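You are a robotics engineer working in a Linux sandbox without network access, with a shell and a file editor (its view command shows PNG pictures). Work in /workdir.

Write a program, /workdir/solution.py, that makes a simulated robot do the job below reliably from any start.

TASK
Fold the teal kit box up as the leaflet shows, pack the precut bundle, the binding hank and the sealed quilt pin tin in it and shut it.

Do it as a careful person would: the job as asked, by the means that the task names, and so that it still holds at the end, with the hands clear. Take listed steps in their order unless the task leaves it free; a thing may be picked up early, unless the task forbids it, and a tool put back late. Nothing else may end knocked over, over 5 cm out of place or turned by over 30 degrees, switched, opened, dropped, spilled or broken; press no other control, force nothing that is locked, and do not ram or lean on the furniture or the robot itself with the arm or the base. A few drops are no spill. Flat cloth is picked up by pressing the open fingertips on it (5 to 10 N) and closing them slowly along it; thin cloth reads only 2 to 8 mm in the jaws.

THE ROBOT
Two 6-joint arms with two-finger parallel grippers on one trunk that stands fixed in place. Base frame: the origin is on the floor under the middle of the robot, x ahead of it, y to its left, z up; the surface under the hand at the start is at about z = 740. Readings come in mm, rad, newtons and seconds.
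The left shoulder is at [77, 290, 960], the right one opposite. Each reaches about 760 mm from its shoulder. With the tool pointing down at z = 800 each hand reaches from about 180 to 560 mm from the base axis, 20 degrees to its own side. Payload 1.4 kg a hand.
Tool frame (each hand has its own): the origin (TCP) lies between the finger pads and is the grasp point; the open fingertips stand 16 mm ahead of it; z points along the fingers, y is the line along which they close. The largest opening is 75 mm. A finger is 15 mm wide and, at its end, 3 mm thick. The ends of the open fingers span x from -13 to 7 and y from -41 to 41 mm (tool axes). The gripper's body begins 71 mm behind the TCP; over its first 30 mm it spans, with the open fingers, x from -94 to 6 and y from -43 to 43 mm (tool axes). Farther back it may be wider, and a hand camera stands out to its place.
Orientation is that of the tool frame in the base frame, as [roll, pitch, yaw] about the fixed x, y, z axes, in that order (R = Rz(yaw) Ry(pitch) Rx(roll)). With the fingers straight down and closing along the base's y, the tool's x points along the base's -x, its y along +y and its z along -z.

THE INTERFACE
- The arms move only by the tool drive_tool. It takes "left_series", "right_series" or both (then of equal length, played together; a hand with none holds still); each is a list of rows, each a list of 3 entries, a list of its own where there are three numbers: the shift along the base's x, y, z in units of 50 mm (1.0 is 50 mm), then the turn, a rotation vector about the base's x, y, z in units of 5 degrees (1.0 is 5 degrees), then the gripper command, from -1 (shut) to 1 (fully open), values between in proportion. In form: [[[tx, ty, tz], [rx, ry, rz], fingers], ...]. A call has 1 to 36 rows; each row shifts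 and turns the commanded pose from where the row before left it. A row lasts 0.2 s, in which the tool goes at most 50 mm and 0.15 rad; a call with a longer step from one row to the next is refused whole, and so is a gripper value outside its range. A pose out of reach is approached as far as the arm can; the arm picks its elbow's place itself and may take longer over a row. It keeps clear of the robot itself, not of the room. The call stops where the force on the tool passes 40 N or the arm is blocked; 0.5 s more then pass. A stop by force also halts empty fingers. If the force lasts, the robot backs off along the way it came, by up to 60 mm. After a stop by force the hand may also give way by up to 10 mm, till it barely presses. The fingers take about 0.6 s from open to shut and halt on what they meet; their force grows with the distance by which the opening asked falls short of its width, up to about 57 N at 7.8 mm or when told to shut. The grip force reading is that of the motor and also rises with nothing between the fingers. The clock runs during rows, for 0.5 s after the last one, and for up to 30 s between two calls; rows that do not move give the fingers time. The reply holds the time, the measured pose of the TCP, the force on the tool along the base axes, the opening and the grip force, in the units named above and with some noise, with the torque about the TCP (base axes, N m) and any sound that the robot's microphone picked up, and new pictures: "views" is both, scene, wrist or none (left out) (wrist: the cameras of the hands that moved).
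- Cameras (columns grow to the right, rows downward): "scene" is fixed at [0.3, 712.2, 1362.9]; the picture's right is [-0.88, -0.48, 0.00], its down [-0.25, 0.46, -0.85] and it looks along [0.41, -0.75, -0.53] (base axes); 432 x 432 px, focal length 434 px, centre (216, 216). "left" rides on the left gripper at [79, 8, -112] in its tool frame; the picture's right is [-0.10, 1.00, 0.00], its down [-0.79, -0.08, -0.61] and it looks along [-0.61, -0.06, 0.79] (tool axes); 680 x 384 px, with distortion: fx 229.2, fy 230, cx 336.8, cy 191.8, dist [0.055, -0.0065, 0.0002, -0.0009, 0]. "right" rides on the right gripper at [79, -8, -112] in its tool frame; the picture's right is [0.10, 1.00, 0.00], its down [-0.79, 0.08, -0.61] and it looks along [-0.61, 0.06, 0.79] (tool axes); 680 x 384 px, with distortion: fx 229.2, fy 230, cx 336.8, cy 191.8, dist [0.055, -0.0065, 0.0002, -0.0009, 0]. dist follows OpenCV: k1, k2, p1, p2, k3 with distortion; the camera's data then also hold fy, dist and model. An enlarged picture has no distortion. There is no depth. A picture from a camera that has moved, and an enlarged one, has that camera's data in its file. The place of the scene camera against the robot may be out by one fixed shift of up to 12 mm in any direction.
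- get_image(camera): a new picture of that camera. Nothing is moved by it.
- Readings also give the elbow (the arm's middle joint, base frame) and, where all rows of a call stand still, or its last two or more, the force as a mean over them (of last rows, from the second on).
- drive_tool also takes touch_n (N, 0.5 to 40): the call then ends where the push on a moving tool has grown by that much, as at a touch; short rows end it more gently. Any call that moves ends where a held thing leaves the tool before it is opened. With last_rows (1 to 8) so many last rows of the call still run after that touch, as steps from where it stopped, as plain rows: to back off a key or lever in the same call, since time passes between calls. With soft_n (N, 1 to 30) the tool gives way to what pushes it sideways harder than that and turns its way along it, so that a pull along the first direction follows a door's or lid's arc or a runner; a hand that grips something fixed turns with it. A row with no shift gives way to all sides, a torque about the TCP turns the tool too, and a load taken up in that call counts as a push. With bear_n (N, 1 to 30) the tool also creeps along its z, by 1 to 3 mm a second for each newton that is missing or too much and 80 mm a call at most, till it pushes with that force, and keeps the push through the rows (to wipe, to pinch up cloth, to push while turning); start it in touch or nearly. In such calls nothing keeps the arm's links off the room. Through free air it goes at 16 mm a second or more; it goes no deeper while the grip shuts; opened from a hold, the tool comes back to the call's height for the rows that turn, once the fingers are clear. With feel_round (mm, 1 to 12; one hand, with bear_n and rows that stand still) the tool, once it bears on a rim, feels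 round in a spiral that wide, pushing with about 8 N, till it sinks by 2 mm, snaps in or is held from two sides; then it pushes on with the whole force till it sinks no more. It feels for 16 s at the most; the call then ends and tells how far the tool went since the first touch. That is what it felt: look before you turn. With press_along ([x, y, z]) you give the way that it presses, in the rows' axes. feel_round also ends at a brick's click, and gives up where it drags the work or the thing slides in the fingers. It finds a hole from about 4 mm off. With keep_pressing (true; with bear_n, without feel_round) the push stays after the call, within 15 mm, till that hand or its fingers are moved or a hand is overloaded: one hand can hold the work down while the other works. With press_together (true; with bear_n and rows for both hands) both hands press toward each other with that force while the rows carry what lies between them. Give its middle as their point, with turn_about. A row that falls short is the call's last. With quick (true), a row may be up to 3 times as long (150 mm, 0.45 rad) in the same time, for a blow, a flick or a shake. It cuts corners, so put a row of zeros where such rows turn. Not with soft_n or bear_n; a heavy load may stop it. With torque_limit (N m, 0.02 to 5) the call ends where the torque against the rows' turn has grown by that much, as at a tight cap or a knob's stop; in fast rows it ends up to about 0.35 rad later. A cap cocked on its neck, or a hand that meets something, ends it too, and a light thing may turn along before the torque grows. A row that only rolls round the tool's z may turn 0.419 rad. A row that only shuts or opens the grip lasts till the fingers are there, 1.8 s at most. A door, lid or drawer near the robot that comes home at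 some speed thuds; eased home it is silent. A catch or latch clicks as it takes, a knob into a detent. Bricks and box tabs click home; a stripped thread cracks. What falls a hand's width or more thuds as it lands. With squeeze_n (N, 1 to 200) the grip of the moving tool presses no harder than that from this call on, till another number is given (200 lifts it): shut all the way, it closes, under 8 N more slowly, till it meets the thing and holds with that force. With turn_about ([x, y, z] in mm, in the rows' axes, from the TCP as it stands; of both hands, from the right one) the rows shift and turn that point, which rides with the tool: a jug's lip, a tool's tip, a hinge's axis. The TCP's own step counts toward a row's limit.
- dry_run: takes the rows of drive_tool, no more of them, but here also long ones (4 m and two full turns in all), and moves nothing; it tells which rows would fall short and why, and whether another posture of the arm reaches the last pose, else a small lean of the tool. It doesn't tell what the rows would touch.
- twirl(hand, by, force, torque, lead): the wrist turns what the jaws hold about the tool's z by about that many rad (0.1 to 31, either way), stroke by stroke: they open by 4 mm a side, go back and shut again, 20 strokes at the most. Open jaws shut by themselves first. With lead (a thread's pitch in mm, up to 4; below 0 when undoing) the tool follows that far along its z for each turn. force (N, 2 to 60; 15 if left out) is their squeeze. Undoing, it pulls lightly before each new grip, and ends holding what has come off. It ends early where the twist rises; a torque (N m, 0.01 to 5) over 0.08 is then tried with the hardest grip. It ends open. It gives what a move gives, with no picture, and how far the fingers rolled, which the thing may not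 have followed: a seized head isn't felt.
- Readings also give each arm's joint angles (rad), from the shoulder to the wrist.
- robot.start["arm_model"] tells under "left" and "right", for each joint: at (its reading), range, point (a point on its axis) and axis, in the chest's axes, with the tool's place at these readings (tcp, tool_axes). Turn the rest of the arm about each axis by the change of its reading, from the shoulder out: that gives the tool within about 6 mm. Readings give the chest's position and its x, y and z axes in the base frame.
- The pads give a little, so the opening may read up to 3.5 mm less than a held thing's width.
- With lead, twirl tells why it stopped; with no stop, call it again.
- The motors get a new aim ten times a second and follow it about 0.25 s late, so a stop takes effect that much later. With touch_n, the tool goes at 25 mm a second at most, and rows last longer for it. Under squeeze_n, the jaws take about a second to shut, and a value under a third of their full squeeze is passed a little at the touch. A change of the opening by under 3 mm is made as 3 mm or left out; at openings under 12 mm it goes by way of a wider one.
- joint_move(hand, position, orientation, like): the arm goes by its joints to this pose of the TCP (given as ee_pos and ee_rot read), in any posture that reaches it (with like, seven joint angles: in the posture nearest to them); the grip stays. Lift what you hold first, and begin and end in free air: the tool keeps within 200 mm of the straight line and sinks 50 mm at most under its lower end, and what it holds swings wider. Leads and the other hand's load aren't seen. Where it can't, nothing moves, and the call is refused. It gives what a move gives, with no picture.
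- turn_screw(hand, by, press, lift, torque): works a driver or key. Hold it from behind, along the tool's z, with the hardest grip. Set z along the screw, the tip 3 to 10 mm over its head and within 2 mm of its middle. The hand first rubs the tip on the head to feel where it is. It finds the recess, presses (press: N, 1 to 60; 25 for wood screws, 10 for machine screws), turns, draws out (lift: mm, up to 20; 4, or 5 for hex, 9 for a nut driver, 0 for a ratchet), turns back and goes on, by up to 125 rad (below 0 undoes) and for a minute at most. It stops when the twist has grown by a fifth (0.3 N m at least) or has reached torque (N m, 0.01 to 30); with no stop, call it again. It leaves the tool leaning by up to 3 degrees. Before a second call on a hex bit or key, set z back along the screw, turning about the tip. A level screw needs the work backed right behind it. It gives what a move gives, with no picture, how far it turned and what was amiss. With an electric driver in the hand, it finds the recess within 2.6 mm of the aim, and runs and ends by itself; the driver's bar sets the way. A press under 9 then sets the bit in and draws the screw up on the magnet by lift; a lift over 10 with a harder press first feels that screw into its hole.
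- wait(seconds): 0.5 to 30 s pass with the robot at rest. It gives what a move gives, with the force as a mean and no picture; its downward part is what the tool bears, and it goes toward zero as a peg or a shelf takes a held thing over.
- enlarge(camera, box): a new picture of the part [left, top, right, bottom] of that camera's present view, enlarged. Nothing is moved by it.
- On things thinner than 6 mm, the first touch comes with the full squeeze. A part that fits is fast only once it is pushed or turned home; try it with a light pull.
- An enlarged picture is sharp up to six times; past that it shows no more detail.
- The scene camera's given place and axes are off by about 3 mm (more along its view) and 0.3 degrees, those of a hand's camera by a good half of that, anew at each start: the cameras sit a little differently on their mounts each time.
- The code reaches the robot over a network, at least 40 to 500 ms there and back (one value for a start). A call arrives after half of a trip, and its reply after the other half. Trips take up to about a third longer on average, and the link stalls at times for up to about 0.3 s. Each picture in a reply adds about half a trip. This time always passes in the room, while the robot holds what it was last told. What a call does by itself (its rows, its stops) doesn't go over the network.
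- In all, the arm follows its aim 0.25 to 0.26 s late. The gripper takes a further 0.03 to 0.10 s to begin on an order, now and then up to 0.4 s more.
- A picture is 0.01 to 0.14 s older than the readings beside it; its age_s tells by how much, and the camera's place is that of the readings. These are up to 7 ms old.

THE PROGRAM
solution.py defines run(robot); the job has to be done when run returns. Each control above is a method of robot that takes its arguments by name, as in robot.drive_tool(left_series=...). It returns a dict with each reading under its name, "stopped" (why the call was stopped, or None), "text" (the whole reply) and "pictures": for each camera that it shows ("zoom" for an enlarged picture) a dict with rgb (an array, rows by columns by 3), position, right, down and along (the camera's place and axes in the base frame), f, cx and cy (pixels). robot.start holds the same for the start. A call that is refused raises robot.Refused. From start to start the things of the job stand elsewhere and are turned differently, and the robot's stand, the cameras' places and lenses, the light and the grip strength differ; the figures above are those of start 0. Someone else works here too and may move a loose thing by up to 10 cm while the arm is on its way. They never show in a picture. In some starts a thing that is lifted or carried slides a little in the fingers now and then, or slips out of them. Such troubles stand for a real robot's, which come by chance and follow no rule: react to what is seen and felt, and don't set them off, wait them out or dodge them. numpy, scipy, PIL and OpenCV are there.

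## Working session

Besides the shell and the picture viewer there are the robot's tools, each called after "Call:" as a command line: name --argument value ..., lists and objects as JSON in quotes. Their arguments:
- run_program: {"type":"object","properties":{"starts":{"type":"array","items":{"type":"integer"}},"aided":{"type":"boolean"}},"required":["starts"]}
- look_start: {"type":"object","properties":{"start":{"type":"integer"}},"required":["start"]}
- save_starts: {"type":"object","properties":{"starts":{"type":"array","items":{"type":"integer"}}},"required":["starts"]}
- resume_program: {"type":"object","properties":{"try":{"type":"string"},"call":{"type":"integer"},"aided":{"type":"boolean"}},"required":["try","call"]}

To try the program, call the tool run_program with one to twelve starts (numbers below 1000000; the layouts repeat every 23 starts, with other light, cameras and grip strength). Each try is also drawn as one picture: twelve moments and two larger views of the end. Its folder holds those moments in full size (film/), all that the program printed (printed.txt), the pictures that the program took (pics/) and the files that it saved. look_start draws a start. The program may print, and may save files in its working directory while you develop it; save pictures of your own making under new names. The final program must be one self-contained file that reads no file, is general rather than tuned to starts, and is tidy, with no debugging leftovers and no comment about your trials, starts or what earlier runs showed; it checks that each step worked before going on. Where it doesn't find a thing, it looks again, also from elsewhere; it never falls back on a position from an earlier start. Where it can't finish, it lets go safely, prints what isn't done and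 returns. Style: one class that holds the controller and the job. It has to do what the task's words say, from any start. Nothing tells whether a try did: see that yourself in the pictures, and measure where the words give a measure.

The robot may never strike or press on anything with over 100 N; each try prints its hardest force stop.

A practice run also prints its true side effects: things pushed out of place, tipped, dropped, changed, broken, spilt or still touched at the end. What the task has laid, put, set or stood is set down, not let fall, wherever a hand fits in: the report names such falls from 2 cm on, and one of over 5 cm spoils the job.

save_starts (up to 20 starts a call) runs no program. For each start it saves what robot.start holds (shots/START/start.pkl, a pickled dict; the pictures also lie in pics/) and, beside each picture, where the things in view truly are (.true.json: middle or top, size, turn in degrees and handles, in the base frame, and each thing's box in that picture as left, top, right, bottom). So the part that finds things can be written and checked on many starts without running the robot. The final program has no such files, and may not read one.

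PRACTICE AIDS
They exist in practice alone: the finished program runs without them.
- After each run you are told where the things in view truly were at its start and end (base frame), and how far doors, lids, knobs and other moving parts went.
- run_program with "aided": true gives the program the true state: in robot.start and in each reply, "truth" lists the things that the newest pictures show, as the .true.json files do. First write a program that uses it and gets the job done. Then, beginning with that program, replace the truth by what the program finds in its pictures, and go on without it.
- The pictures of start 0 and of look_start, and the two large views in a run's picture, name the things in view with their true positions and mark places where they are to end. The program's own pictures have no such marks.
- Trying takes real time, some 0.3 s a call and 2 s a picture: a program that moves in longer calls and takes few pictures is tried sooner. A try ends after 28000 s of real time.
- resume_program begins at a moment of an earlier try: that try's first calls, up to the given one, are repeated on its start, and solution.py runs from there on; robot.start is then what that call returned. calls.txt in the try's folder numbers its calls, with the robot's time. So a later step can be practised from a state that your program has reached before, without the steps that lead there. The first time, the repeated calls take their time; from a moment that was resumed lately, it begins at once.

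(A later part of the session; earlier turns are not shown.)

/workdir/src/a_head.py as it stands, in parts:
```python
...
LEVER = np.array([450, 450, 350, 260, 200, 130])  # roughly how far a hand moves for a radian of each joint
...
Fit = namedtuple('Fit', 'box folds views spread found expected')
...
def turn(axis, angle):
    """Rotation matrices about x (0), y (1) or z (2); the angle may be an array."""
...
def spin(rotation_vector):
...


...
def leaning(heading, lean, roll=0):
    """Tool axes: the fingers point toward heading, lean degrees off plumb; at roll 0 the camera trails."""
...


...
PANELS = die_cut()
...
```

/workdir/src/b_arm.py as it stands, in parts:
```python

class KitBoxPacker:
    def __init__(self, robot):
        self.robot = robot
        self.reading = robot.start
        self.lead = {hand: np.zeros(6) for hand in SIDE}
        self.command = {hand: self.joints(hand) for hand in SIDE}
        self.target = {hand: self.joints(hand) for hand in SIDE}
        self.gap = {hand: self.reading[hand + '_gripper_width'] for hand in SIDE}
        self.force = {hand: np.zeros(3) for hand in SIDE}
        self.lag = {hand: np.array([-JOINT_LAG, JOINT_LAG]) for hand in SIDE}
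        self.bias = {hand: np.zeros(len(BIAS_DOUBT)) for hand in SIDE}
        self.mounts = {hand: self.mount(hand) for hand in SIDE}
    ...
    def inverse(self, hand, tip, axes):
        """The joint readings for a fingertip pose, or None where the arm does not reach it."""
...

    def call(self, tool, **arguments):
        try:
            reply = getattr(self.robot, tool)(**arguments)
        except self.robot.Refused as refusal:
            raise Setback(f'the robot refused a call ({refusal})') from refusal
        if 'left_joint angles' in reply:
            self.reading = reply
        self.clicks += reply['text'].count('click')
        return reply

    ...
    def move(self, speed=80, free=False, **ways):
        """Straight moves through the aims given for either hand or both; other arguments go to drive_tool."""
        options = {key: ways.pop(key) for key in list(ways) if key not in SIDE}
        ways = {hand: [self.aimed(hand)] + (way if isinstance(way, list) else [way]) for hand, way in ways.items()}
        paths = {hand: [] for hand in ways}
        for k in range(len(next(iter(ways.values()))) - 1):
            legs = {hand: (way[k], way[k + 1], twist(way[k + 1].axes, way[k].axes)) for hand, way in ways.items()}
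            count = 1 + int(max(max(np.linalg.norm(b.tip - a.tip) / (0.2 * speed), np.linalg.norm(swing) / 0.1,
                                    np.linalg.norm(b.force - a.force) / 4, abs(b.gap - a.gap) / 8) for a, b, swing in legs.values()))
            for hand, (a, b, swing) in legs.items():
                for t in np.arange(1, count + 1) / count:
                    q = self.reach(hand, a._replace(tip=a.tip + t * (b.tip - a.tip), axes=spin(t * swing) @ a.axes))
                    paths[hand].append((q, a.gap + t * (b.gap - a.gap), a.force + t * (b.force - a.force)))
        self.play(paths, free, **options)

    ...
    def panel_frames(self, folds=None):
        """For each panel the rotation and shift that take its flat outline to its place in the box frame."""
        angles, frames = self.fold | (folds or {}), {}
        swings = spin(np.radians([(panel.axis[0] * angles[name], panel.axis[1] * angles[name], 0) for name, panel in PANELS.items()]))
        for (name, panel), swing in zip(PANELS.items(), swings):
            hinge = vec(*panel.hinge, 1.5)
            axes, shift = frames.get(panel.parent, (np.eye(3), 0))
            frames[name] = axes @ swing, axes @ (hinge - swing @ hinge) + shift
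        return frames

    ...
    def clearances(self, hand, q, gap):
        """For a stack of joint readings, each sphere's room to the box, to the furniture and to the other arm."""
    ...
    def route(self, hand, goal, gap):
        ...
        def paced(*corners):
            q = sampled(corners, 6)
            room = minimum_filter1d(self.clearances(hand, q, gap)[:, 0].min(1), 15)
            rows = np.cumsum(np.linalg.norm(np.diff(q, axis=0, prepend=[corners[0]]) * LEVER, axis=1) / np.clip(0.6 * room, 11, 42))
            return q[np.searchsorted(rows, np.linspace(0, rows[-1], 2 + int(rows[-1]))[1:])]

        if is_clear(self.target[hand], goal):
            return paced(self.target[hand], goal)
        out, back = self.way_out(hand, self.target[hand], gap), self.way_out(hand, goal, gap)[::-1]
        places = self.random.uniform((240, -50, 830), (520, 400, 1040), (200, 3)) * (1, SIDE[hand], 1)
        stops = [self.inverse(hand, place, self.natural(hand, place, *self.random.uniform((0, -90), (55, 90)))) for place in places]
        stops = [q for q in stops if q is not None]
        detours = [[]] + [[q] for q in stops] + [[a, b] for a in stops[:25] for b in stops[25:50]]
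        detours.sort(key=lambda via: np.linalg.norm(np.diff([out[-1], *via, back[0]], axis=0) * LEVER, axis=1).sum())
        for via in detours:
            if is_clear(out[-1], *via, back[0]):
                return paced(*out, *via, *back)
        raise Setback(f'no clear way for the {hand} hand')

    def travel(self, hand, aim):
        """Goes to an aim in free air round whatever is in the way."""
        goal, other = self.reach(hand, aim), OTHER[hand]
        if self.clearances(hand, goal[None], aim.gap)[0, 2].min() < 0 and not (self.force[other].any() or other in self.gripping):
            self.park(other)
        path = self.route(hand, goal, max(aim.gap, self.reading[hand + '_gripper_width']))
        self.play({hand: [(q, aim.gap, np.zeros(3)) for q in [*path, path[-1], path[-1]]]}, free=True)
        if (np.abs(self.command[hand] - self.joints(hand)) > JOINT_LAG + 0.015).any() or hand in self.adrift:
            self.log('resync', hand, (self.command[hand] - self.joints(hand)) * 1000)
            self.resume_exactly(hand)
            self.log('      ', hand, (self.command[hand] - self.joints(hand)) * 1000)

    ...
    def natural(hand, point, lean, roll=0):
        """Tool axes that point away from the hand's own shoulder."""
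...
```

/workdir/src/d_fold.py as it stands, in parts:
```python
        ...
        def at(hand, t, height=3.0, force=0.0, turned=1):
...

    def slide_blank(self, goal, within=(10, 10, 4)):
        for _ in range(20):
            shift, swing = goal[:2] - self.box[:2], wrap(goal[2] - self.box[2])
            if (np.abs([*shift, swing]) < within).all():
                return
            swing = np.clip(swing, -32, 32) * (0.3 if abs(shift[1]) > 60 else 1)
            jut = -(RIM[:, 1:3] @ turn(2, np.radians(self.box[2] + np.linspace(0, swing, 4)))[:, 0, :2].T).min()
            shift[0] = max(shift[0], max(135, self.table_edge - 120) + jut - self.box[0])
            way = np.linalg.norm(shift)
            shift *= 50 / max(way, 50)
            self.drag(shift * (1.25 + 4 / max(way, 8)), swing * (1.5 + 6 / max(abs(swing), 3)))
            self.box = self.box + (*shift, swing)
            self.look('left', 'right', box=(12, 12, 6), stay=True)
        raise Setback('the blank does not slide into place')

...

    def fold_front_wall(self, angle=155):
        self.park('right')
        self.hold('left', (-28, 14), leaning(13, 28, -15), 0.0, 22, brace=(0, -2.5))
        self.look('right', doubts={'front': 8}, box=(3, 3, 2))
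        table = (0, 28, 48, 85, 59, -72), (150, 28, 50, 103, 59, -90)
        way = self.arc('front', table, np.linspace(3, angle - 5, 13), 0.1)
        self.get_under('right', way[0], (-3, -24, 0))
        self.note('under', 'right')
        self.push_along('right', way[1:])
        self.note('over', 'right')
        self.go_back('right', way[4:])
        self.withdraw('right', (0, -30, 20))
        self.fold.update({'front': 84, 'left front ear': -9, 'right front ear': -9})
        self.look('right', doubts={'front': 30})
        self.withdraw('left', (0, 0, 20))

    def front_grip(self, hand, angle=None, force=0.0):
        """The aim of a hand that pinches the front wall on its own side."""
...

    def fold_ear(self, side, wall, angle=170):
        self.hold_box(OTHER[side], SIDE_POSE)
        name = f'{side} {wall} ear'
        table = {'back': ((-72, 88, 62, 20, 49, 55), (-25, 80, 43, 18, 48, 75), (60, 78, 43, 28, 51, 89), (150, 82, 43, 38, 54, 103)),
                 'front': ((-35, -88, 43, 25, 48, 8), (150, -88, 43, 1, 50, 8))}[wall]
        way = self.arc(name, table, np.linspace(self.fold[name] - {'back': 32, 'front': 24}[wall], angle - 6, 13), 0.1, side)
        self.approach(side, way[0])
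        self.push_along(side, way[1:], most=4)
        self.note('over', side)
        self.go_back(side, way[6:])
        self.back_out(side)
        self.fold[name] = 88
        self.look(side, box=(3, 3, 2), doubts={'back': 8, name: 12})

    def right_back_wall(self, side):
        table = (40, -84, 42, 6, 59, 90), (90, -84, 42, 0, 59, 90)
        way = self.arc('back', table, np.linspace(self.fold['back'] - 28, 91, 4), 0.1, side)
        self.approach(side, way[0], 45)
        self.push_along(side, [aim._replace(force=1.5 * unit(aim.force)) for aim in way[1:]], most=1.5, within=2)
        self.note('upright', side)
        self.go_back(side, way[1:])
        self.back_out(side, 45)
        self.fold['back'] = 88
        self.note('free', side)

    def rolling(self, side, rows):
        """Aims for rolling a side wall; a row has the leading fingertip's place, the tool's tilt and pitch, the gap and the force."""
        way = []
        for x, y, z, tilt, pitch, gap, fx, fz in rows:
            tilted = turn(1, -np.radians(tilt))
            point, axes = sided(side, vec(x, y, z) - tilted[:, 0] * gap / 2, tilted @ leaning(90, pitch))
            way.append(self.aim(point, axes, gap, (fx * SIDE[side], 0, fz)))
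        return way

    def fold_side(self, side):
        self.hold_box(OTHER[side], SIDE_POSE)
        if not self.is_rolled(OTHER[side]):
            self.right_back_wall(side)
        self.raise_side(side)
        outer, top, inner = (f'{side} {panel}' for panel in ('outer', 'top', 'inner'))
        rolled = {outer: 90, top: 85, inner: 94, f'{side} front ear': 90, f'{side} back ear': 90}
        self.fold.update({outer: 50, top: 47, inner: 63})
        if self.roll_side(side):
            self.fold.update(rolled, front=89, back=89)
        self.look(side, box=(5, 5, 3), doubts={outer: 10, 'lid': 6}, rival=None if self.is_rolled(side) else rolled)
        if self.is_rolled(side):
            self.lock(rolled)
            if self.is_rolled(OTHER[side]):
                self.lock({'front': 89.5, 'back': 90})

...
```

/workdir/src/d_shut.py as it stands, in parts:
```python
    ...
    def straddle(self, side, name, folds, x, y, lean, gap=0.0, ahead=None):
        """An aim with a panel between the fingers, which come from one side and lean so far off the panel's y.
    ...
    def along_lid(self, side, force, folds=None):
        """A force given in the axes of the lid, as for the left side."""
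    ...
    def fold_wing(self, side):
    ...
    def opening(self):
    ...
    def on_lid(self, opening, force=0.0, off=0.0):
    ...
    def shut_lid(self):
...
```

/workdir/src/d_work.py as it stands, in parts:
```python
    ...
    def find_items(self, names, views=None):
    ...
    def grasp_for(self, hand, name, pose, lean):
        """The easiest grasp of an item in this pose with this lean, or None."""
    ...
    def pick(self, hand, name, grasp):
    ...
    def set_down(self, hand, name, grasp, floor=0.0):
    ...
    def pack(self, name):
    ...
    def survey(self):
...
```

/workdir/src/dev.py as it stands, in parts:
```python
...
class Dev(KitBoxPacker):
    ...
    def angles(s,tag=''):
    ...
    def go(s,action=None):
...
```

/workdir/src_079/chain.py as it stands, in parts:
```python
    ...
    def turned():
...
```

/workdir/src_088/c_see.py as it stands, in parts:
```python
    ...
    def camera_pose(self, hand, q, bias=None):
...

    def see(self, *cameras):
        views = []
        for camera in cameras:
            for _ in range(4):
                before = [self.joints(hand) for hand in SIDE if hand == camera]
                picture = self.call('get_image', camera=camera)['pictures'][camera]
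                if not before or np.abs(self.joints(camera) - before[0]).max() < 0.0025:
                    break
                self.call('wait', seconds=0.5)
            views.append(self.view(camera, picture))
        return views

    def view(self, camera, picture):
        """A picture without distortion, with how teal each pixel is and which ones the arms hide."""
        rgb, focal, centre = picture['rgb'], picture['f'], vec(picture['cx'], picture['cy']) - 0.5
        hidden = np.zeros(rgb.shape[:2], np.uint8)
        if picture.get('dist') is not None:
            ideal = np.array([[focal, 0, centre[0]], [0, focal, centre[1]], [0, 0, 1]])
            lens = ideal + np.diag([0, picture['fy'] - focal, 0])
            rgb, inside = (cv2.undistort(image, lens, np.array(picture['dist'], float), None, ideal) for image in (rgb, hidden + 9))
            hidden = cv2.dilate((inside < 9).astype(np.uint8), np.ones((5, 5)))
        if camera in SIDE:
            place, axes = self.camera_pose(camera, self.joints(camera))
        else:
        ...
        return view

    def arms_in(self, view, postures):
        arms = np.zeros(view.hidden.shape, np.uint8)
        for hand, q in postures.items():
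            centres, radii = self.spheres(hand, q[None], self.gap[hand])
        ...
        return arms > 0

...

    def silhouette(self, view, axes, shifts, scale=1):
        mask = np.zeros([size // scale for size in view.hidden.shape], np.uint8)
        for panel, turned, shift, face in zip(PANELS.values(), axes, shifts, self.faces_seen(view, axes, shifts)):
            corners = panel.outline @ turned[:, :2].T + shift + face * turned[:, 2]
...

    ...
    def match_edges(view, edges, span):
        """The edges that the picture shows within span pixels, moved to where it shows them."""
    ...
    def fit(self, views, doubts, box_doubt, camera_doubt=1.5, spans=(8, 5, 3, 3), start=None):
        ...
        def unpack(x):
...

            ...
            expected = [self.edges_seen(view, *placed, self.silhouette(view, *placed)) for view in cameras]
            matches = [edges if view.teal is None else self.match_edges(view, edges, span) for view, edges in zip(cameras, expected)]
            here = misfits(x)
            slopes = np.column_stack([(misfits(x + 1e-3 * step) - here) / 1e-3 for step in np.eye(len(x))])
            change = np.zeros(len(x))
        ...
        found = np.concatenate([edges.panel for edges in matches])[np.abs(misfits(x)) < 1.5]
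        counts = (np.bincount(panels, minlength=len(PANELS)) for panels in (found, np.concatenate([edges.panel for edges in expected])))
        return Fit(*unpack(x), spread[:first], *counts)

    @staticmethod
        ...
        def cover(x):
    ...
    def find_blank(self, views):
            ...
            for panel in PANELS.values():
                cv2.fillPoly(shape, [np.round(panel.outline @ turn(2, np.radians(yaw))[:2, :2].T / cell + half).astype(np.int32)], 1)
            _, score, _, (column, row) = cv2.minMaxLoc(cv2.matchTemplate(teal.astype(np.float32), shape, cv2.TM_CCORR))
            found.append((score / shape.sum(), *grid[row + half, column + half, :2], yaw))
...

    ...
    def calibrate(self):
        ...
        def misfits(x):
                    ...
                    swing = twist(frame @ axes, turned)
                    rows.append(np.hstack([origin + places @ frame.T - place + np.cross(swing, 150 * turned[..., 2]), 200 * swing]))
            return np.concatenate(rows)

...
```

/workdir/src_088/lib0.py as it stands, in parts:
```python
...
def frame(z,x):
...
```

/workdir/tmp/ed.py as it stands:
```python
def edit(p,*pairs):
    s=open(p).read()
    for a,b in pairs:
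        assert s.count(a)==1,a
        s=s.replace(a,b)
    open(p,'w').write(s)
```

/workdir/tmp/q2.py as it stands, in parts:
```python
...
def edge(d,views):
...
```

```bash
cd /workdir && cat src/d_shut.py src/d_work.py
```

```text
    # ---------------------------------------------------------------- shutting the box

    def straddle(self, side, name, folds, x, y, lean, gap=0.0, ahead=None):
        """An aim with a panel between the fingers, which come from one side and lean so far off the panel's y.

        The place is one on the flat blank, as for the left side; ahead sets the finger on the inner face off the panel.
        """
        axes, shift = self.panel_frames(folds)[name]
        point, tool = sided(side, vec(x, y, 1.5 if ahead is None else 1.5 + ahead - gap / 2), leaning(0, lean))
        return self.aim(axes @ point + shift, axes @ turn(0, -np.pi / 2) @ tool, gap)

    def along_lid(self, side, force, folds=None):
        """A force given in the axes of the lid, as for the left side."""
        return self.box_frame()[1] @ self.panel_frames(folds)['lid'][0] @ (vec(SIDE[side], 1, 1) * force)

    def bend_wing(self, side):
        """Pinches a wing and turns it forward with the wrist."""
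        name = f'{side} wing'

        def at(angle, gap=0.0):
            return self.straddle(side, name, {name: angle}, -111, 179, 60, gap)

        self.approach(side, at(self.fold[name] + 8, 44), 45)
        self.pinch(side, 'wing', 55)
        self.move(50, **{side: [at(angle) for angle in np.linspace(self.fold[name] + 8, 111, 7)]})
        self.note('over', side)
        self.move(50, **{side: [at(90), at(66)]})
        self.grip(side, 30.0)
        self.back_out(side, 45)
        self.fold[name] = 60
        self.note('free')

    def crimp(self, side, rows, lean, folds=None):
        """Sweeps a bent flap over with the front finger and then pinches it flat against the lid."""
        way = [self.straddle(side, 'lid', folds, x, y, lean, gap, ahead)._replace(force=self.along_lid(side, force, folds))
               for x, y, ahead, gap, *force in rows]
        self.approach(side, way[0], 30)
        self.push_along(side, way[1:3], most=3, within=4)
        self.note('part', side)
        self.push_along(side, way[3:-1], most=3, within=4)
        self.note('swept', side)
        self.move(30, squeeze_n=25, **{side: way[-1]})
        self.grip(side, 0.0, 25)
        self.note('flat', side)

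    def fold_wing(self, side):
        self.hold_box(OTHER[side], LID_POSE)
        if self.fold[f'{side} wing'] < 45:
            self.bend_wing(side)
        self.crimp(side, ((-124, 172, 28, 52, 0, 0, 0), (-100, 172, 28, 50, 0.8, 0, 0.2), (-87, 172, 30, 48, 2, 0, 0),
                          (-74, 172, 30, 40, 3, 0, -0.5), (-62, 172, 27, 32, 3, 0, 0), (-62, 172, 1.5, 0, 1.2, 0, 0)), 68)
        self.move(40, **{side: self.straddle(side, 'lid', None, -72, 172, 68, 48, 32)})
        self.back_out(side, 60)
        self.fold[f'{side} wing'] = 92
        self.look(side, box=(3, 3, 2), doubts={'lid': 6, f'{side} wing': 12})
        if self.fold[f'{side} wing'] >= 80:
            self.lock({f'{side} wing': 92})

    def bend_tuck(self):
        """Pinches the tuck and bends it with the wrist while the lid is laid back under the hand."""
        def at(back, ahead, force=0.0, pull=0.0, gap=0.0):
            folds = {'lid': 90 - self.fold['back'] - back, 'tuck': back + ahead}
            return self.straddle('right', 'tuck', folds, -20, 254, 30, gap)._replace(force=self.along_lid('right', (0, pull, -force), folds))

        self.hold_box('left', TUCK_POSE, (7, 18, 3))
        back = 97 - self.fold['back'] - self.fold['lid']
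        self.approach('right', at(back, 22, gap=50), 40)
        self.move(30, squeeze_n=55, right=at(back, 22, 0.7))
        self.pinch('right', 'tuck', 55, 12)
        self.move(left=self.aimed('left', force=self.force['left'] - 2.5 * self.box_frame()[1][:, 1]))
        with suppress(Setback):
            self.move(50, right=[at(*row) for row in ((25, 32, 2.5), (37, 42, 3.3), (48, 54, 4, 0.5), (57, 64, 4.6, 1.7), (59, 66, 4.7, 2.2))])
        self.note('over', 'right')
        self.move(60, right=[at(*row) for row in ((55, 50, 2), (40, 42, 0), (18, 52, -1), (-2, 60, -2))], left=[self.front_grip('left', 88, 15)] * 4)
        self.note('back', 'right')
        self.move(right=at(8, 62, gap=44))
        self.back_out('right', 50)
        self.fold.update(lid=-13, tuck=65)
        self.let_go_box()
        self.look('left', 'right', box=(5, 5, 3), doubts={'lid': 10, 'tuck': 12})

    def opening(self):
        return 180 - self.fold['back'] - self.fold['lid']

    def astride(self, opening, tuck, seat=0.0, press=1.3, off=0.0):
        """The aim of the right hand with one fingertip on the tuck and the other on the lid, or so far off them.

        It pushes toward the lid's hinge with seat and shuts the lid with press.
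        """
        folds, high = {'lid': 180 - self.fold['back'] - opening, 'tuck': tuck}, np.clip((opening - 45) / 55, 0, 1)
        front, back = (self.on_panel(name, vec(10, np.interp(opening, (13, 34, 45, 100), places), 0), folds)[0]
                       for name, places in (('tuck', (259.5, 265, 265, 261)), ('lid', (206, 212, 212, 215))))
        pitched, lean, skew = turn(0, np.arctan2(back[2] - front[2], back[1] - front[1])), 36 + 41 * high, 24 * high
        aim = self.aim((front + back) / 2 + pitched[:, 2] * (off + 6 * np.sin(np.radians(lean))), pitched @ leaning(180 - skew, lean))
        return aim._replace(gap=np.linalg.norm(back - front), force=self.along_lid('left', (0, -seat, press), folds))

    def lower_lid(self):
        """Takes the roof that lid and tuck form between the fingertips and brings it down until the tuck nears the front wall."""
        start, tuck = self.opening(), self.fold['tuck']
        self.approach('right', self.astride(start, tuck, off=14), 30)
        self.note('above', 'right')
        for opening in np.linspace(start, 36, 2 + int(max(start - 36, 0) / 10)):
            more, seat, press = (np.interp(opening, (36, 75, 90, 105), row) for row in ((5, 14, 16, 8), (1, 2.2, 2.5, 1), (1.3, 0.7, 0.4, 0)))
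            self.move(40, right=self.astride(opening, tuck + more, seat, press))
            self.note('roof', 'right')
        self.fold.update(lid=144 - self.fold['back'], tuck=tuck + 5)

    def tuck_in(self):
        """Bends the tuck in between the fingertips, while the left hand backs the box, and lowers it behind the front wall."""
        self.look('left', box=(10, 10, 4), doubts={'lid': 5, 'tuck': 8})
        if abs(self.opening() - 40) > 12:
            raise Setback('the lid has not come down with the hand')
        stop, depth = self.aim(vec(-5, 62, 42), turn(0, np.radians(-16)) @ leaning(0, 55)), self.box_frame()[1][:, 1]
        self.approach('left', stop._replace(tip=stop.tip + 15 * depth), 30)
        self.move(20, left=stop)
        self.note('stop', 'left')
        for row in ((37, 82, 2.2, 1), (37, 92, 3.5, 0.7), (36, 102, 4.4, 0.5), (35, 111, 4.8, 0.4), (34, 119, 4.8, 0.4),
                    (29, 119, 3.7, 0.9), (22, 118, 2.8, 1.6), (13, 114, 1.2, 2.4)):
            aim = self.astride(*row)
            with suppress(Slip):
                self.move(30, right=aim, left=stop._replace(force=-0.55 * depth * (depth @ aim.force)))
            self.note('seat', 'right')
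        self.fold.update(lid=165 - self.fold['back'], tuck=114)
        self.withdraw('left', (-25, 20, 60))

    def on_lid(self, opening, force=0.0, off=0.0):
        point, inward = self.on_panel('lid', vec(-30, 208, -off), {'lid': 180 - self.fold['back'] - opening})
        return self.aim(point, leaning(0, 40), 0.0, force * inward)

    def shut_lid(self):
        self.let_go_box()
        if self.opening() > 22:
            self.park('left')
            self.lower_lid()
            self.tuck_in()
        start = self.opening()
        self.approach('left', self.on_lid(start, off=16), 25)
        self.move(30, left=[self.on_lid(start), self.on_lid(start - 3, 3.5)])
        self.note('held', 'left')
        if self.force['right'].any():
            with suppress(Slip):
                self.back_out('right', 50)
            self.note('out', 'right')
        self.move(25, left=[self.on_lid(start / 3, 5), self.on_lid(-2, 12)])
        self.note('home', 'left')
        self.withdraw('left', (-20, 0, 50))
        self.note('off', 'left')
        self.fold.update(lid=50, tuck=62)
        self.look('left', 'right', box=(10, 10, 4), doubts={'lid': 9, 'tuck': 6}, rival={'lid': 90, 'tuck': 88})

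    # ---------------------------------------------------------------- the loose things

    def find_items(self, names, views=None):
        for name in names:
            views = views or self.overlook()
            found = self.find_item(name, views, vec(500, 0), 800)
            if found is None:
                raise Setback(f'the {name} is not to be seen')
            self.items[name] = found

    def sight(self, hand, name, floor):
        """Looks at an item from above; tells whether it is near where it should be."""
        point = vec(*self.items[name][:2], TABLE + floor)

        def cost(q):
            return np.linalg.norm((self.camera_pose(hand, q)[0] - point) * (2, 2, 1)) + np.linalg.norm((q - self.target[hand]) * LEVER) / 8

        for q in sorted(self.viewpoints(hand, point, 30), key=cost)[:2]:
            self.travel(hand, Aim(*self.forward(hand, q), 0.0, np.zeros(3)))
            found = self.find_item(name, self.see(hand), point, 150, point[2])
            if found is not None:
                self.items[name] = found
                return True
        return False

    def locate(self, name):
        """Finds an item, wherever it has got to, and gives the hand that is to take it."""
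        for _ in range(2):
            hand = 'left' if self.items[name][1] > 0 else 'right'
            self.park(OTHER[hand])
            if self.sight(hand, name, 0):
                return hand
            self.find_items([name])
        raise Setback(f'the {name} is not to be seen from near by')

    def is_boxed(self, pose):
        return self.is_rolled('left') and (np.abs(self.in_box(vec(*pose[:2], 0))[:2]) < (90, 55)).all()

    def grasp_aim(self, grasp, height=0.0, gap=0.0):
        """The aim at which a hand holds an item; a grasp is the item's x, y and heading and the lean of the fingers."""
        ahead = turn(2, np.radians(grasp[2]))[:, 0] * 0.15 * grasp[3]
        return Aim(vec(*grasp[:2], TABLE + 5 + height) + ahead, leaning(*grasp[2:]), gap, np.zeros(3))

    def ease(self, hand, name, grasp):
        """How much room a hand and its joints have at a grasp; under 0 it will not do."""
        postures = [self.inverse(hand, *self.grasp_aim(grasp, height)[:2]) for height in (0, 45)]
        if min(map(self.joint_room, postures)) < 0.05:
            return -1
        gap = ITEMS[name].width + 16
        centres, radii = self.spheres(hand, postures[0][None], gap)
        card, furniture, _ = self.clearances(hand, postures[0][None], gap)[0]
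        low = centres[0, :, 2] - radii < TABLE + 20
        others = [self.gap_to(other, pose, centres[0, low, :2]) - 8 for other, pose in self.items.items() if other != name]
        return min(card[~low].min() + 4, furniture[~low].min() + 5, *others, 150 * min(map(self.joint_room, postures)))

    def grasp_for(self, hand, name, pose, lean):
        """The easiest grasp of an item in this pose with this lean, or None."""
        turns = range(0, 360, 15) if ITEMS[name].length == ITEMS[name].width else (0, 180)
        ease, *grasp = max((self.ease(hand, name, grasp), *grasp) for grasp in [vec(*pose, lean) + (0, 0, k, 0) for k in turns])
        return np.array(grasp) if ease > 0 else None

    @staticmethod
    def gap_to(name, pose, points):
        """How near some points come to an item in this pose."""
        local = np.abs((points - pose[:2]) @ turn(2, np.radians(pose[2]))[:2, :2])
        return np.linalg.norm(np.maximum(local - vec(*ITEMS[name][:2]) / 2, 0), axis=1).min()

    def card_room(self, coming):
        """Points of the table that the card covers or, with coming, that it and the hands will sweep until the box stands."""
        if not coming:
            axes, shifts = (part[RIM[:, 0].astype(int)] for part in self.placed_panels(self.box, {}))
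            return np.einsum('nij,nj->ni', axes[:, :2, :2], RIM[:, 1:3]) + shifts[:, :2]
        poses = [self.box, ROCKING_POSE + (self.table_edge, 0, 0), WALL_POSE, SIDE_POSE]
        poses = [a + share * pose_change(a, b) for a, b in zip(poses, poses[1:]) for share in np.linspace(0, 1, 12)]
        return np.concatenate([RIM[::4, 1:3] @ turn(2, np.radians(yaw))[:2, :2].T + (x, y) for x, y, yaw in poses] + [HAND_ROOM])

    def free_poses(self, hand, name, taken, heading=None):
        """Poses for an item that are clear of some points and of all else, the nearest first; by default it points at the arm."""
        spots = MAP[::3, ::3, :2].reshape(-1, 2)
        spots = spots[(self.room_at(spots[None])[0] > 55) & (np.abs(spots[:, 0] - self.table_edge - 230) < 175)]
        others = np.array([pose[:2] for other, pose in self.items.items() if other != name])
        for spot in sorted(spots, key=lambda spot: np.linalg.norm(spot - self.items[name][:2]))[:900]:
            pose = vec(*spot, np.degrees(np.arctan2(spot[1] - 300 * SIDE[hand], spot[0] - 60)) if heading is None else heading)
            if self.gap_to(name, pose, others) > 70 and self.gap_to(name, pose, taken) > 28:
                yield pose

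    def pull_in(self, hand, name):
        """Drags an item, with the fingertips on its top, to where it can be taken."""
        start = self.items[name]
        for goal in self.free_poses(hand, name, self.card_room(False), start[2]):
            way = goal - start
            if np.linalg.norm(way) > 40 and any(all(self.grasp_for(hand, name, start + share * way, lean) is not None
                                                    for share in (0.7, 1)) for lean in (40, 15, 0)):
                first, last = (vec(*(start + share * way)[:2], TABLE + 17) for share in (0, 1.3))
                rest = Aim(first + 25 * UP, self.steep(hand, first, 28), 20.0, np.zeros(3))
                self.travel(hand, rest)
                self.move(40, **{hand: [rest._replace(tip=first + 2 * UP), rest._replace(tip=first, force=-4 * UP),
                                        rest._replace(tip=last, force=-4 * UP + 2 * unit(last - first))]})
                self.items[name] = goal
                return self.withdraw(hand, (0, 0, 35))
        raise Setback(f'there is no room for the {name}')

    def pick(self, hand, name, grasp):
        floor, width = 3 * self.is_boxed(grasp), ITEMS[name].width
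        self.travel(hand, self.grasp_aim(grasp, 85 if floor else 45, width + 20.0))
        self.settle(hand)
        found = grasp if floor else self.find_item(name, self.see(hand), grasp, 60)
        if found is None or np.linalg.norm(found[:2] - grasp[:2]) > 16:
            raise Setback(f'the {name} is no longer where it was')
        self.move(50, free=True, **{hand: self.grasp_aim(grasp, floor + 20, width + 20.0)})
        self.settle(hand)
        self.move(30, **{hand: self.grasp_aim(grasp, floor, width + 20.0)})
        if not width - 10 < self.grip(hand, 0.0, 15) < width + 4:
            raise Setback(f'the {name} is not between the fingers')
        self.note('picked', hand)

    def set_down(self, hand, name, grasp, floor=0.0):
        self.move(50, free=True, **{hand: self.grasp_aim(grasp, floor + 8)})
        self.settle(hand)
        self.move(20, **{hand: self.grasp_aim(grasp, floor)._replace(force=-2 * UP)})
        self.note('down', hand)
        self.grip(hand, ITEMS[name].width + 14.0)
        self.items[name] = grasp[:3]
        self.withdraw(hand, (0, 0, 85 if floor else 45))

    def carry(self, hand, name, grasp, way, goal, floor=0.0):
        """Takes an item along a way of aims to a goal; where it cannot get there, it is put back."""
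        self.pick(hand, name, grasp)
        lifted = self.grasp_aim(grasp, 85 if self.is_boxed(grasp) else 35)
        try:
            self.move(**{hand: lifted})
            self.travel(hand, way[0])
            self.move(free=True, **{hand: way})
        except Setback:
            if self.reading[hand + '_gripper_width'] > ITEMS[name].width - 10:
                self.travel(hand, lifted)
                self.set_down(hand, name, grasp, 3 * self.is_boxed(grasp))
            raise
        self.set_down(hand, name, goal, floor)

    def put_aside(self, name, hand=None):
        """Sets an item down out of the way, and so that it can be taken for packing."""
        hand, taken = hand or self.locate(name), self.card_room(not self.is_rolled('left'))
        grasps = [grasp for lean in (40, 28, 15, 0, 46) if (grasp := self.grasp_for(hand, name, self.items[name], lean)) is not None]
        if not grasps:
            return self.pull_in(hand, name)
        for pose in self.free_poses(hand, name, taken):
            if self.ease(hand, name, vec(*pose, 40)) > 8:
                for grasp in grasps:
                    if self.ease(hand, name, goal := vec(*pose, grasp[3])) > 0:
                        return self.carry(hand, name, grasp, [self.grasp_aim(goal, 35)], goal)
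        raise Setback(f'there is no room for the {name}')

    def pack(self, name):
        self.let_go_box()
        hand = self.locate(name)
        grasp = self.grasp_for(hand, name, self.items[name], 40)
        if grasp is None:
            return self.put_aside(name, hand)
        x, y, floor = ITEMS[name].place
        goal, *over = (vec(*self.aim(vec(*spot, 0), DOWN).tip[:2], self.box[2] + 90, 40)
                       for spot in ((x, y), (-175 * SIDE[hand], -25), (x, -25), (x, y)))
        self.carry(hand, name, grasp, [self.grasp_aim(pose, 80) for pose in over[2 * self.is_boxed(grasp):]], goal, floor)
        if not self.sight(hand, name, floor):
            raise Setback(f'the {name} is not in the box')
        self.look(hand, box=(5, 5, 3), stay=True)
        miss = self.in_box(vec(*self.items[name][:2], 0))[:2] - (x, y)
        self.log('miss', miss, wrap(self.items[name][2] - self.box[2] - 90, 180))
        if (np.abs(miss) < (14, 57 - ITEMS[name].length / 2)).all():
            self.packed.append(name)

    # ---------------------------------------------------------------- the job

    def survey(self):
        self.box = None
        views = self.overlook() if self.attempt > 1 else []
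        for hand in SIDE:
            self.park(hand)
        views += self.see('left', 'right', 'scene')
        self.find_blank(views)
        self.box = self.fit(views[-1:], {}, (10, 10, 4), 0.1).box
        self.calibrate()
        self.find_table_edge(self.look('left', 'right', stay=True))

    def map_table(self):
        views = self.overlook()
        self.map_clutter(views)
        self.find_items(ITEMS, views)

    def steps(self):
        """What is still to do, in order, going by what was last seen."""
        fold = self.fold
        if self.table_edge is None:
            yield 'find the blank', self.survey
        if len(self.items) < len(ITEMS):
            yield 'find the things to pack', self.map_table
        if fold['back'] < 15:
            for name, pose in self.items.items():
                if self.gap_to(name, pose, self.card_room(True)) < 12 and self.tries[f'put the {name} aside'] < 4:
                    yield f'put the {name} aside', partial(self.put_aside, name)
            yield 'start the front and the back wall', self.start_walls
        if fold['back'] < 82 and fold['front'] < 45:
            yield 'fold the back wall up', self.finish_back_wall
        if fold['front'] < 65:
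            yield 'fold the front wall up', self.fold_front_wall
        for side in 'right', 'left':
            if not self.is_rolled(side):
                for wall in 'back', 'front':
                    if fold[f'{side} {wall} ear'] < 72:
                        yield f'fold the {side} {wall} ear in', partial(self.fold_ear, side, wall)
                yield f'roll the {side} wall', partial(self.fold_side, side)
        for name in ITEMS:
            if name not in self.packed:
                yield f'pack the {name}', partial(self.pack, name)
        if self.opening() > 7.5:
            for side in SIDE:
                if fold[f'{side} wing'] < 80:
                    yield f'fold the {side} wing', partial(self.fold_wing, side)
            if fold['tuck'] < 48:
                yield 'fold the tuck', self.bend_tuck
            yield 'shut the lid', self.shut_lid

    def let_go(self):
        """Takes both hands off whatever they touch and to their own sides."""
        with suppress(Setback):
            self.let_go_box()
        for hand in SIDE:
            with suppress(Setback):
                self.move(**{hand: self.slack(hand)})
                if hand in self.gripping:
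                    self.grip(hand, min(self.reading[hand + '_gripper_width'] + 20, 75.0))
                self.back_out(hand)
        for hand in SIDE:
            with suppress(Setback):
                self.park(hand)

    def find_box(self):
        """Looks for the box anew, with every crease in doubt; tells whether it is made out."""
        self.fold['base'] = 0.0
        for widen in (1, 2, 3):
            with suppress(Setback):
                self.look('left', 'right', box=widen * vec(15, 15, 8), doubts={name: 9 for name in PANELS if name != 'base'})
                return True
        return False

    def work(self):
        """Does the first step that is still open, again and again; after a setback it lets go and looks anew."""
        while (task := next(self.steps(), None)) and self.tries[task[0]] < MOST_TRIES:
            step, action = task
            self.tries[step] += 1
            self.attempt = self.tries[step]
            try:
                self.begin(step)
                action()
            except Setback as setback:
                print(f'While trying to {step}: {setback}.')
                self.let_go()
                if self.table_edge and not self.find_box():
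                    break
        self.let_go()
        undone = [step for step, _ in self.steps()]
        print(f"Not done: {', '.join(undone)}." if undone else 'The box is folded, packed and shut.')
```

```bash
cd /workdir && cp -r src src_089pre && cat > tmp/tidy1.py <<'EOF'
exec(open('tmp/ed.py').read())
edit('src/b_arm.py',
("class KitBoxPacker:\n", 'class KitBoxPacker:\n    """Drives both arms, keeps a model of the box up to date from their cameras and works through the job."""\n\n'),
("    def call(self, tool, **arguments):\n", '    def call(self, tool, **arguments):\n        """Uses one of the robot\'s controls, keeps its readings and counts the clicks that it has heard."""\n'),
("""            count = 1 + int(max(max(np.linalg.norm(b.tip - a.tip) / (0.2 * speed), np.linalg.norm(swing) / 0.1,
                                    np.linalg.norm(b.force - a.force) / 4, abs(b.gap - a.gap) / 8) for a, b, swing in legs.values()))
""", """            count = 1 + int(max(max(np.linalg.norm(b.tip - a.tip) / (0.2 * speed), np.linalg.norm(swing) / 0.1,
                                    np.linalg.norm(b.force - a.force) / 4, abs(b.gap - a.gap) / 8)
                                for a, b, swing in legs.values()))
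"""),
("""        swings = spin(np.radians([(panel.axis[0] * angles[name], panel.axis[1] * angles[name], 0) for name, panel in PANELS.items()]))
""", """        swings = spin(np.radians([(panel.axis[0] * angles[name], panel.axis[1] * angles[name], 0)
                                  for name, panel in PANELS.items()]))
"""),
("""            rows = np.cumsum(np.linalg.norm(np.diff(q, axis=0, prepend=[corners[0]]) * LEVER, axis=1) / np.clip(0.6 * room, 11, 42))
""", """            lengths = np.linalg.norm(np.diff(q, axis=0, prepend=[corners[0]]) * LEVER, axis=1)
            rows = np.cumsum(lengths / np.clip(0.6 * room, 11, 42))
"""),
("""        stops = [self.inverse(hand, place, self.natural(hand, place, *self.random.uniform((0, -90), (55, 90)))) for place in places]
""", """        stops = [self.inverse(hand, place, self.natural(hand, place, *self.random.uniform((0, -90), (55, 90))))
                 for place in places]
"""),
("""        if self.clearances(hand, goal[None], aim.gap)[0, 2].min() < 0 and not (self.force[other].any() or other in self.gripping):
""", """        busy = self.force[other].any() or other in self.gripping
        if not busy and self.clearances(hand, goal[None], aim.gap)[0, 2].min() < 0:
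"""))
edit('src/c_see.py',
("    def see(self, *cameras):\n", '    def see(self, *cameras):\n        """New views; a hand\'s picture is taken again if the arm had not yet come to rest."""\n'),
("    def arms_in(self, view, postures):\n", '    def arms_in(self, view, postures):\n        """The pixels of a view that the arms cover in these postures."""\n'),
("    def silhouette(self, view, axes, shifts, scale=1):\n", '    def silhouette(self, view, axes, shifts, scale=1):\n        """The pixels of a view, shrunk by scale, that the placed panels cover."""\n'),
("""            rgb, inside = (cv2.undistort(image, lens, np.array(picture['dist'], float), None, ideal) for image in (rgb, hidden + 9))
""", """            distortion = np.array(picture['dist'], float)
            rgb, inside = (cv2.undistort(image, lens, distortion, None, ideal) for image in (rgb, hidden + 9))
"""),
("""            matches = [edges if view.teal is None else self.match_edges(view, edges, span) for view, edges in zip(cameras, expected)]
""", """            matches = [edges if view.teal is None else self.match_edges(view, edges, span)
                       for view, edges in zip(cameras, expected)]
"""),
("""        counts = (np.bincount(panels, minlength=len(PANELS)) for panels in (found, np.concatenate([edges.panel for edges in expected])))
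        return Fit(*unpack(x), spread[:first], *counts)
""", """        wanted = np.concatenate([edges.panel for edges in expected])
        return Fit(*unpack(x), spread[:first], *(np.bincount(panels, minlength=len(PANELS)) for panels in (found, wanted)))
"""),
("""                cv2.fillPoly(shape, [np.round(panel.outline @ turn(2, np.radians(yaw))[:2, :2].T / cell + half).astype(np.int32)], 1)
""", """                corners = panel.outline @ turn(2, np.radians(yaw))[:2, :2].T / cell + half
                cv2.fillPoly(shape, [np.round(corners).astype(np.int32)], 1)
"""),
("""                    rows.append(np.hstack([origin + places @ frame.T - place + np.cross(swing, 150 * turned[..., 2]), 200 * swing]))
""", """                    shift = origin + places @ frame.T - place + np.cross(swing, 150 * turned[..., 2])
                    rows.append(np.hstack([shift, 200 * swing]))
"""))
edit('src/d_fold.py',
("    def slide_blank(self, goal, within=(10, 10, 4)):\n", '    def slide_blank(self, goal, within=(10, 10, 4)):\n        """Drags the flat blank to a pose, stroke by stroke, without letting it jut far over the table\'s edge."""\n'),
("    def fold_front_wall(self, angle=155):\n", '    def fold_front_wall(self, angle=155):\n        """Pushes the front wall well past upright, so that it springs back to about there."""\n'),
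("    def fold_ear(self, side, wall, angle=170):\n", '    def fold_ear(self, side, wall, angle=170):\n        """Pushes an ear almost flat against its wall, so that it springs back to about square."""\n'),
("    def right_back_wall(self, side):\n", '    def square_back_wall(self, side):\n        """Pushes the back wall upright, which lowers its ears enough for a side wall to go over them."""\n'),
("            self.right_back_wall(side)\n", "            self.square_back_wall(side)\n"),
("    def fold_side(self, side):\n", '    def fold_side(self, side):\n        """Rolls a side wall over the ears and looks whether it stays."""\n'),
("""        table = {'back': ((-72, 88, 62, 20, 49, 55), (-25, 80, 43, 18, 48, 75), (60, 78, 43, 28, 51, 89), (150, 82, 43, 38, 54, 103)),
""", """        table = {'back': ((-72, 88, 62, 20, 49, 55), (-25, 80, 43, 18, 48, 75), (60, 78, 43, 28, 51, 89),
                          (150, 82, 43, 38, 54, 103)),
"""),
('''        """Aims for rolling a side wall; a row has the leading fingertip's place, the tool's tilt and pitch, the gap and the force."""
''', '''        """Aims for rolling a side wall; a row has the leading fingertip's place, tilt, pitch, gap and force."""
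'''))
edit('src/d_shut.py',
("    def fold_wing(self, side):\n", '    def fold_wing(self, side):\n        """Folds a wing flat against the lid, so that it springs back to about square."""\n'),
("    def shut_lid(self):\n", '    def shut_lid(self):\n        """Lowers the lid with its tuck inside the front wall, presses it home and looks whether it stays."""\n'),
("    def opening(self):\n", '    def opening(self):\n        """How many degrees the lid stands open."""\n'),
("    def on_lid(self, opening, force=0.0, off=0.0):\n", '    def on_lid(self, opening, force=0.0, off=0.0):\n        """The aim of the left hand with its shut fingers on the lid, or so far off it."""\n'),
("""            return self.straddle('right', 'tuck', folds, -20, 254, 30, gap)._replace(force=self.along_lid('right', (0, pull, -force), folds))
""", """            aim = self.straddle('right', 'tuck', folds, -20, 254, 30, gap)
            return aim._replace(force=self.along_lid('right', (0, pull, -force), folds))
"""),
("""            self.move(50, right=[at(*row) for row in ((25, 32, 2.5), (37, 42, 3.3), (48, 54, 4, 0.5), (57, 64, 4.6, 1.7), (59, 66, 4.7, 2.2))])
""", """            self.move(50, right=[at(25, 32, 2.5), at(37, 42, 3.3), at(48, 54, 4, 0.5), at(57, 64, 4.6, 1.7),
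                                 at(59, 66, 4.7, 2.2)])
"""),
("""        self.move(60, right=[at(*row) for row in ((55, 50, 2), (40, 42, 0), (18, 52, -1), (-2, 60, -2))], left=[self.front_grip('left', 88, 15)] * 4)
""", """        self.move(60, right=[at(55, 50, 2), at(40, 42), at(18, 52, -1), at(-2, 60, -2)],
                  left=[self.front_grip('left', 88, 15)] * 4)
"""),
("""        aim = self.aim((front + back) / 2 + pitched[:, 2] * (off + 6 * np.sin(np.radians(lean))), pitched @ leaning(180 - skew, lean))
        return aim._replace(gap=np.linalg.norm(back - front), force=self.along_lid('left', (0, -seat, press), folds))
""", """        middle = (front + back) / 2 + pitched[:, 2] * (off + 6 * np.sin(np.radians(lean)))
        aim = self.aim(middle, pitched @ leaning(180 - skew, lean), np.linalg.norm(back - front))
        return aim._replace(force=self.along_lid('left', (0, -seat, press), folds))
"""),
("""            more, seat, press = (np.interp(opening, (36, 75, 90, 105), row) for row in ((5, 14, 16, 8), (1, 2.2, 2.5, 1), (1.3, 0.7, 0.4, 0)))
""", """            more, seat, press = (np.interp(opening, (36, 75, 90, 105), row)
                                 for row in ((5, 14, 16, 8), (1, 2.2, 2.5, 1), (1.3, 0.7, 0.4, 0)))
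"""))
edit('src/d_work.py',
("    def find_items(self, names, views=None):\n", '    def find_items(self, names, views=None):\n        """Looks for some items all over the table."""\n'),
("    def pick(self, hand, name, grasp):\n", '    def pick(self, hand, name, grasp):\n        """Shuts the fingers on an item, after a last look that it is still there."""\n'),
("    def set_down(self, hand, name, grasp, floor=0.0):\n", '    def set_down(self, hand, name, grasp, floor=0.0):\n        """Lowers an item until it rests on a floor so high above the table, and only then lets go."""\n'),
("    def pack(self, name):\n", '    def pack(self, name):\n        """Sets an item down in its place in the box and looks whether it lies there."""\n'),
("    def survey(self):\n", '    def survey(self):\n        """Finds the blank, calibrates both arms on it and finds the table\'s edge."""\n'),
("""            return np.linalg.norm((self.camera_pose(hand, q)[0] - point) * (2, 2, 1)) + np.linalg.norm((q - self.target[hand]) * LEVER) / 8
""", """            far = np.linalg.norm((self.camera_pose(hand, q)[0] - point) * (2, 2, 1))
            return far + np.linalg.norm((q - self.target[hand]) * LEVER) / 8
"""),
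("""        grasps = [grasp for lean in (40, 28, 15, 0, 46) if (grasp := self.grasp_for(hand, name, self.items[name], lean)) is not None]
""", """        grasps = [self.grasp_for(hand, name, self.items[name], lean) for lean in (40, 28, 15, 0, 46)]
        grasps = [grasp for grasp in grasps if grasp is not None]
"""))
EOF
python3 tmp/tidy1.py && grep -n "right_back_wall" -r src/*.py dry.py; awk 'length>130 && !/self\.(log|note)\(/{print FILENAME":"FNR": "$0}' src/[a-d]_*.py; cat src/e2.py; cat src/dev.py | head -90; ./mk.sh src/e2.py && time python3 dry.py | tail -20
```

```text
def run(robot):
    global LOUD; LOUD=True
    d=Dev(robot); d.table_edge=EDGE=225; d.box=ROCKING_POSE+(EDGE,0,0)
    d.items={'precut bundle':vec(500,-380,0),'binding hank':vec(450,400,20),'pin tin':vec(620,-330,0)}
    d.grip=lambda h,g,s=0:(d.gap.__setitem__(h,g),2.5 if s!=15 else ITEMS[[n for n in ITEMS if n not in d.packed][0]].width)[1]
    d.find_item=lambda n,*a:d.items[n]; d.see=lambda *a:[]; d.begin=lambda n:print('==',n)
    d.go()


import pickle, base64, time, traceback, builtins
from PIL import Image
np.set_printoptions(precision=1, suppress=True, linewidth=200)
TRUE={'front wall':'front','back wall':'back','lid':'lid','tuck flap':'tuck'}
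for s_ in SIDE:
    for a_,b_ in (('front ear','front ear'),('back ear','back ear'),('outer wall','outer'),('wall top','top'),('inner wall','inner'),('lid wing','wing')): TRUE[f'{s_} {a_}']=f'{s_} {b_}'
def print(*a,**k):
    with open('log.txt','a') as f: builtins.print(*a,file=f,**k)
    if LOUD or str(a[0]).startswith(('While','Not done','The box')): builtins.print(*[str(x)[:110] for x in a] if not LOUD else a,**k)
LOUD=False
class Stop(Exception): pass
class Dev(KitBoxPacker):
    def __init__(s,robot):
        s.adrift=set(SIDE); s.gripping=set(); s.clicks=0; s.calls=0; s.n=0; s.T={}; s.tfold={}; s.tbox=None; s.scene_cam=None; s.fresh=set(); s.k=0
        s.tries=Counter(); s.attempt=1; s.locked=set(); s.holder=None; s.items={}; s.packed=[]; s.clutter=np.full(MAP.shape[:2],999,np.float32)
        if STATE:
            import zlib; raw=base64.b64decode(STATE); s.robot=robot; s.reading=robot.start; s.__dict__.update(pickle.loads(zlib.decompress(raw) if raw[0]==0x78 else raw)); s.fold.setdefault('base',0.); s.clutter=s.clutter.astype(np.float32)
            if not s.locked:
                for side in SIDE:
                    if s.is_rolled(side): s.lock({f'{side} {panel}': 90 for panel in ('outer', 'front ear', 'back ear')} | {f'{side} top': 85, f'{side} inner': 94})
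                    if s.fold[f'{side} wing']>=80: s.lock({f'{side} wing':92})
                if all(map(s.is_rolled,SIDE)): s.lock({'front':89.5,'back':90})
        else:
            KitBoxPacker.__init__(s,robot); s.tfold=dict(s.fold); s.scene_cam={k:v for k,v in robot.start['pictures']['scene'].items() if k!='rgb'}
        s.take(robot.start); s.marks=[]; s.setbacks=0
    def log(s,*a): print(*a)
    def take(s,r):
        if r.get('truth') and r.get('pictures'): s.fresh={TRUE.get(t['name'].replace('teal kit box ','')) for t in r['truth']}|s.fresh
        elif not r.get('pictures'): s.fresh=set()
        for t in r.get('truth') or []:
            n=t['name'].replace('teal kit box ','').replace('sealed quilt ',''); old=s.T.get(n); s.T[n]=t
            if n in TRUE: s.tfold[TRUE[n]]=t['now']
            if n=='teal kit box': s.tbox=vec(*t['centre'][:2],t['yaw'])
            if n in ITEMS and old and np.abs(np.subtract(old['centre'],t['centre'])).max()>3: print('  moved',n,old['centre'],t['centre'],t['yaw'],t['tilt'])
    def call(s,tool,**a):
        r=KitBoxPacker.call(s,tool,**a); s.calls+=1; s.take(r)
        extra=[l for l in r['text'].split('\n') if l and not l.startswith(('left_','right_','left joints','right joints','chest','clock','truth','stops so far'))]
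        if extra and tool in('drive_tool','wait'): print('  >>',extra)
        for cam,p in (r.get('pictures') or {}).items():
            s.n+=1; Image.fromarray(p['rgb']).save(f'p{s.n:03d}_{cam}.png')
            if cam!='zoom': pickle.dump({'pic':p,'cam':cam,'reading':{k:v for k,v in s.reading.items() if k not in('pictures','truth')},'bias':dict(s.bias),'lead':{h:v.copy() for h,v in s.lead.items()},'mounts':s.mounts,'gap':dict(s.gap),'box':s.box,'fold':dict(s.fold),'tbox':s.tbox,'tfold':dict(s.tfold),'T':dict(s.T),'seen':[t['name'] for t in r.get('truth') or []]},open(f'p{s.n:03d}_{cam}.pkl','wb'))
        return r
    def begin(s,step):
        import zlib; s.k+=1; st={k:v for k,v in s.__dict__.items() if k not in('robot','reading')}; st['clutter']=s.clutter.astype(np.int16)
        open(f'state_{s.calls}.txt','w').write(base64.b64encode(zlib.compress(pickle.dumps(st))).decode()); print(f'===== {step} @{s.calls} t={s.reading["clock"]:.0f} p{s.n}'); s.marks.append(f'{abbr(step.replace(" the",""))}@{s.calls}')
        if UNTIL and UNTIL in step: raise Stop
    def let_go(s):
        if traceback.format_exc()[:4]!='None': print('  at',' < '.join(f'{f.name}:{f.lineno}' for f in traceback.extract_tb(__import__('sys').exc_info()[2])[:0:-1])); s.setbacks+=1
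        if s.setbacks>MOST: raise Stop
        KitBoxPacker.let_go(s)
    def show(s,h,tag=''):
        a=s.aimed(h); B=s.box_frame()[1]; print(f"{tag} {h[0]} p={s.in_box(s.tip(h)).round()} err={(s.tip(h)-a.tip)@B} F={a.force@B} w={s.reading[h+'_gripper_width']}")
    def trace(s,h,a,extra,off):
        B=s.box_frame()[1]; o=OTHER[h]
        if TRACE: print('   ',s.in_box(a.tip).round(),'e',(s.tip(h)-a.tip)@B,'F%.1f+%.1f'%(np.linalg.norm(a.force),extra),(off@B).round(),s.in_box(s.tip(o)).round())
        if TRACE==2: s.zoom(tag='   ')
    def angles(s,tag=''):
        print(tag,f'p{s.n}',s.tbox,s.T['teal kit box'].get('tilt') or '',' '.join(f"{abbr(n)}={v:.0f}{'' if n in s.fresh else '?'}" for n,v in s.tfold.items() if abs(v-SHOWN.get(n,0))>1.5)); SHOWN.update({n:v for n,v in s.tfold.items() if abs(v-SHOWN.get(n,0))>1.5})
    def zoom(s,p=(0,20,50),size=380,tag=None):
        c=s.scene_cam; d=s.aim(vec(*p),DOWN).tip-c['position']; u=216+c['f']*vec(d@c['right'],d@c['down'])/(d@c['along']); k=int(size/2*c['f']/np.linalg.norm(d)); u=np.clip(u,k,432-k).astype(int)
        s.call('enlarge',camera='scene',box=[int(u[0]-k),int(u[1]-k),int(u[0]+k),int(u[1]+k)])
        if tag and s.tbox is not None: s.angles(tag)
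    def look(s,*cams,**k):
        v=KitBoxPacker.look(s,*cams,**k); ds=k.get('doubts') or {}
        print(f'look p{s.n}',s.box,s.tbox is not None and pose_change(s.tbox,s.box),' '.join(f"{abbr(n)}={s.fold[n]:.0f}/{s.tfold.get(n,0):.0f}" for n in s.fold if (n in ds and len(ds)<9) or (s.tbox is not None and abs(s.fold[n]-s.tfold.get(n,0))>5)))
        return v
    def find_item(s,name,*a):
        f=KitBoxPacker.find_item(s,name,*a); t=s.T.get(name)
        if t and f is not None: print('      off',f[:2]-t['centre'][:2],round(wrap(f[2]-t['yaw']-90,180)),f'p{s.n}')
        return f
    def note(s,tag,hand=None):
        if hand: s.show(hand,tag)
        if ZOOM: s.zoom(tag='   ' if hand else tag)
    def go(s,action=None):
        try: (action or s.work)()
        except Stop: pass
        except Exception as e:
            print(traceback.format_exc()); builtins.print('CRASH',repr(e)[:200])
            if getattr(s,'DRY',0): raise
        builtins.print(*s.marks[-MARKS:])
Aided=Dev
def abbr(n): return ''.join(w[0] for w in n.split()) if ' ' in n else n
SHOWN={}; ZOOM=True; TRACE=True; UNTIL=None; MOST=4; MARKS=1
== fold the front wall up
== fold the right back ear in
== fold the right front ear in
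== roll the right wall
== fold the left back ear in
== fold the left front ear in
== roll the left wall
== pack the precut bundle
miss [ 0. -0.] 0.0
== pack the binding hank
miss [0. 0.] 0.0
== pack the pin tin
miss [ 0. -0.] 0.0
== fold the left wing
== fold the right wing
== fold the tuck
== shut the lid
The box is folded, packed and shut.

dry ok
real	0m6.677s
user	0m6.779s
sys	0m0.080s
```

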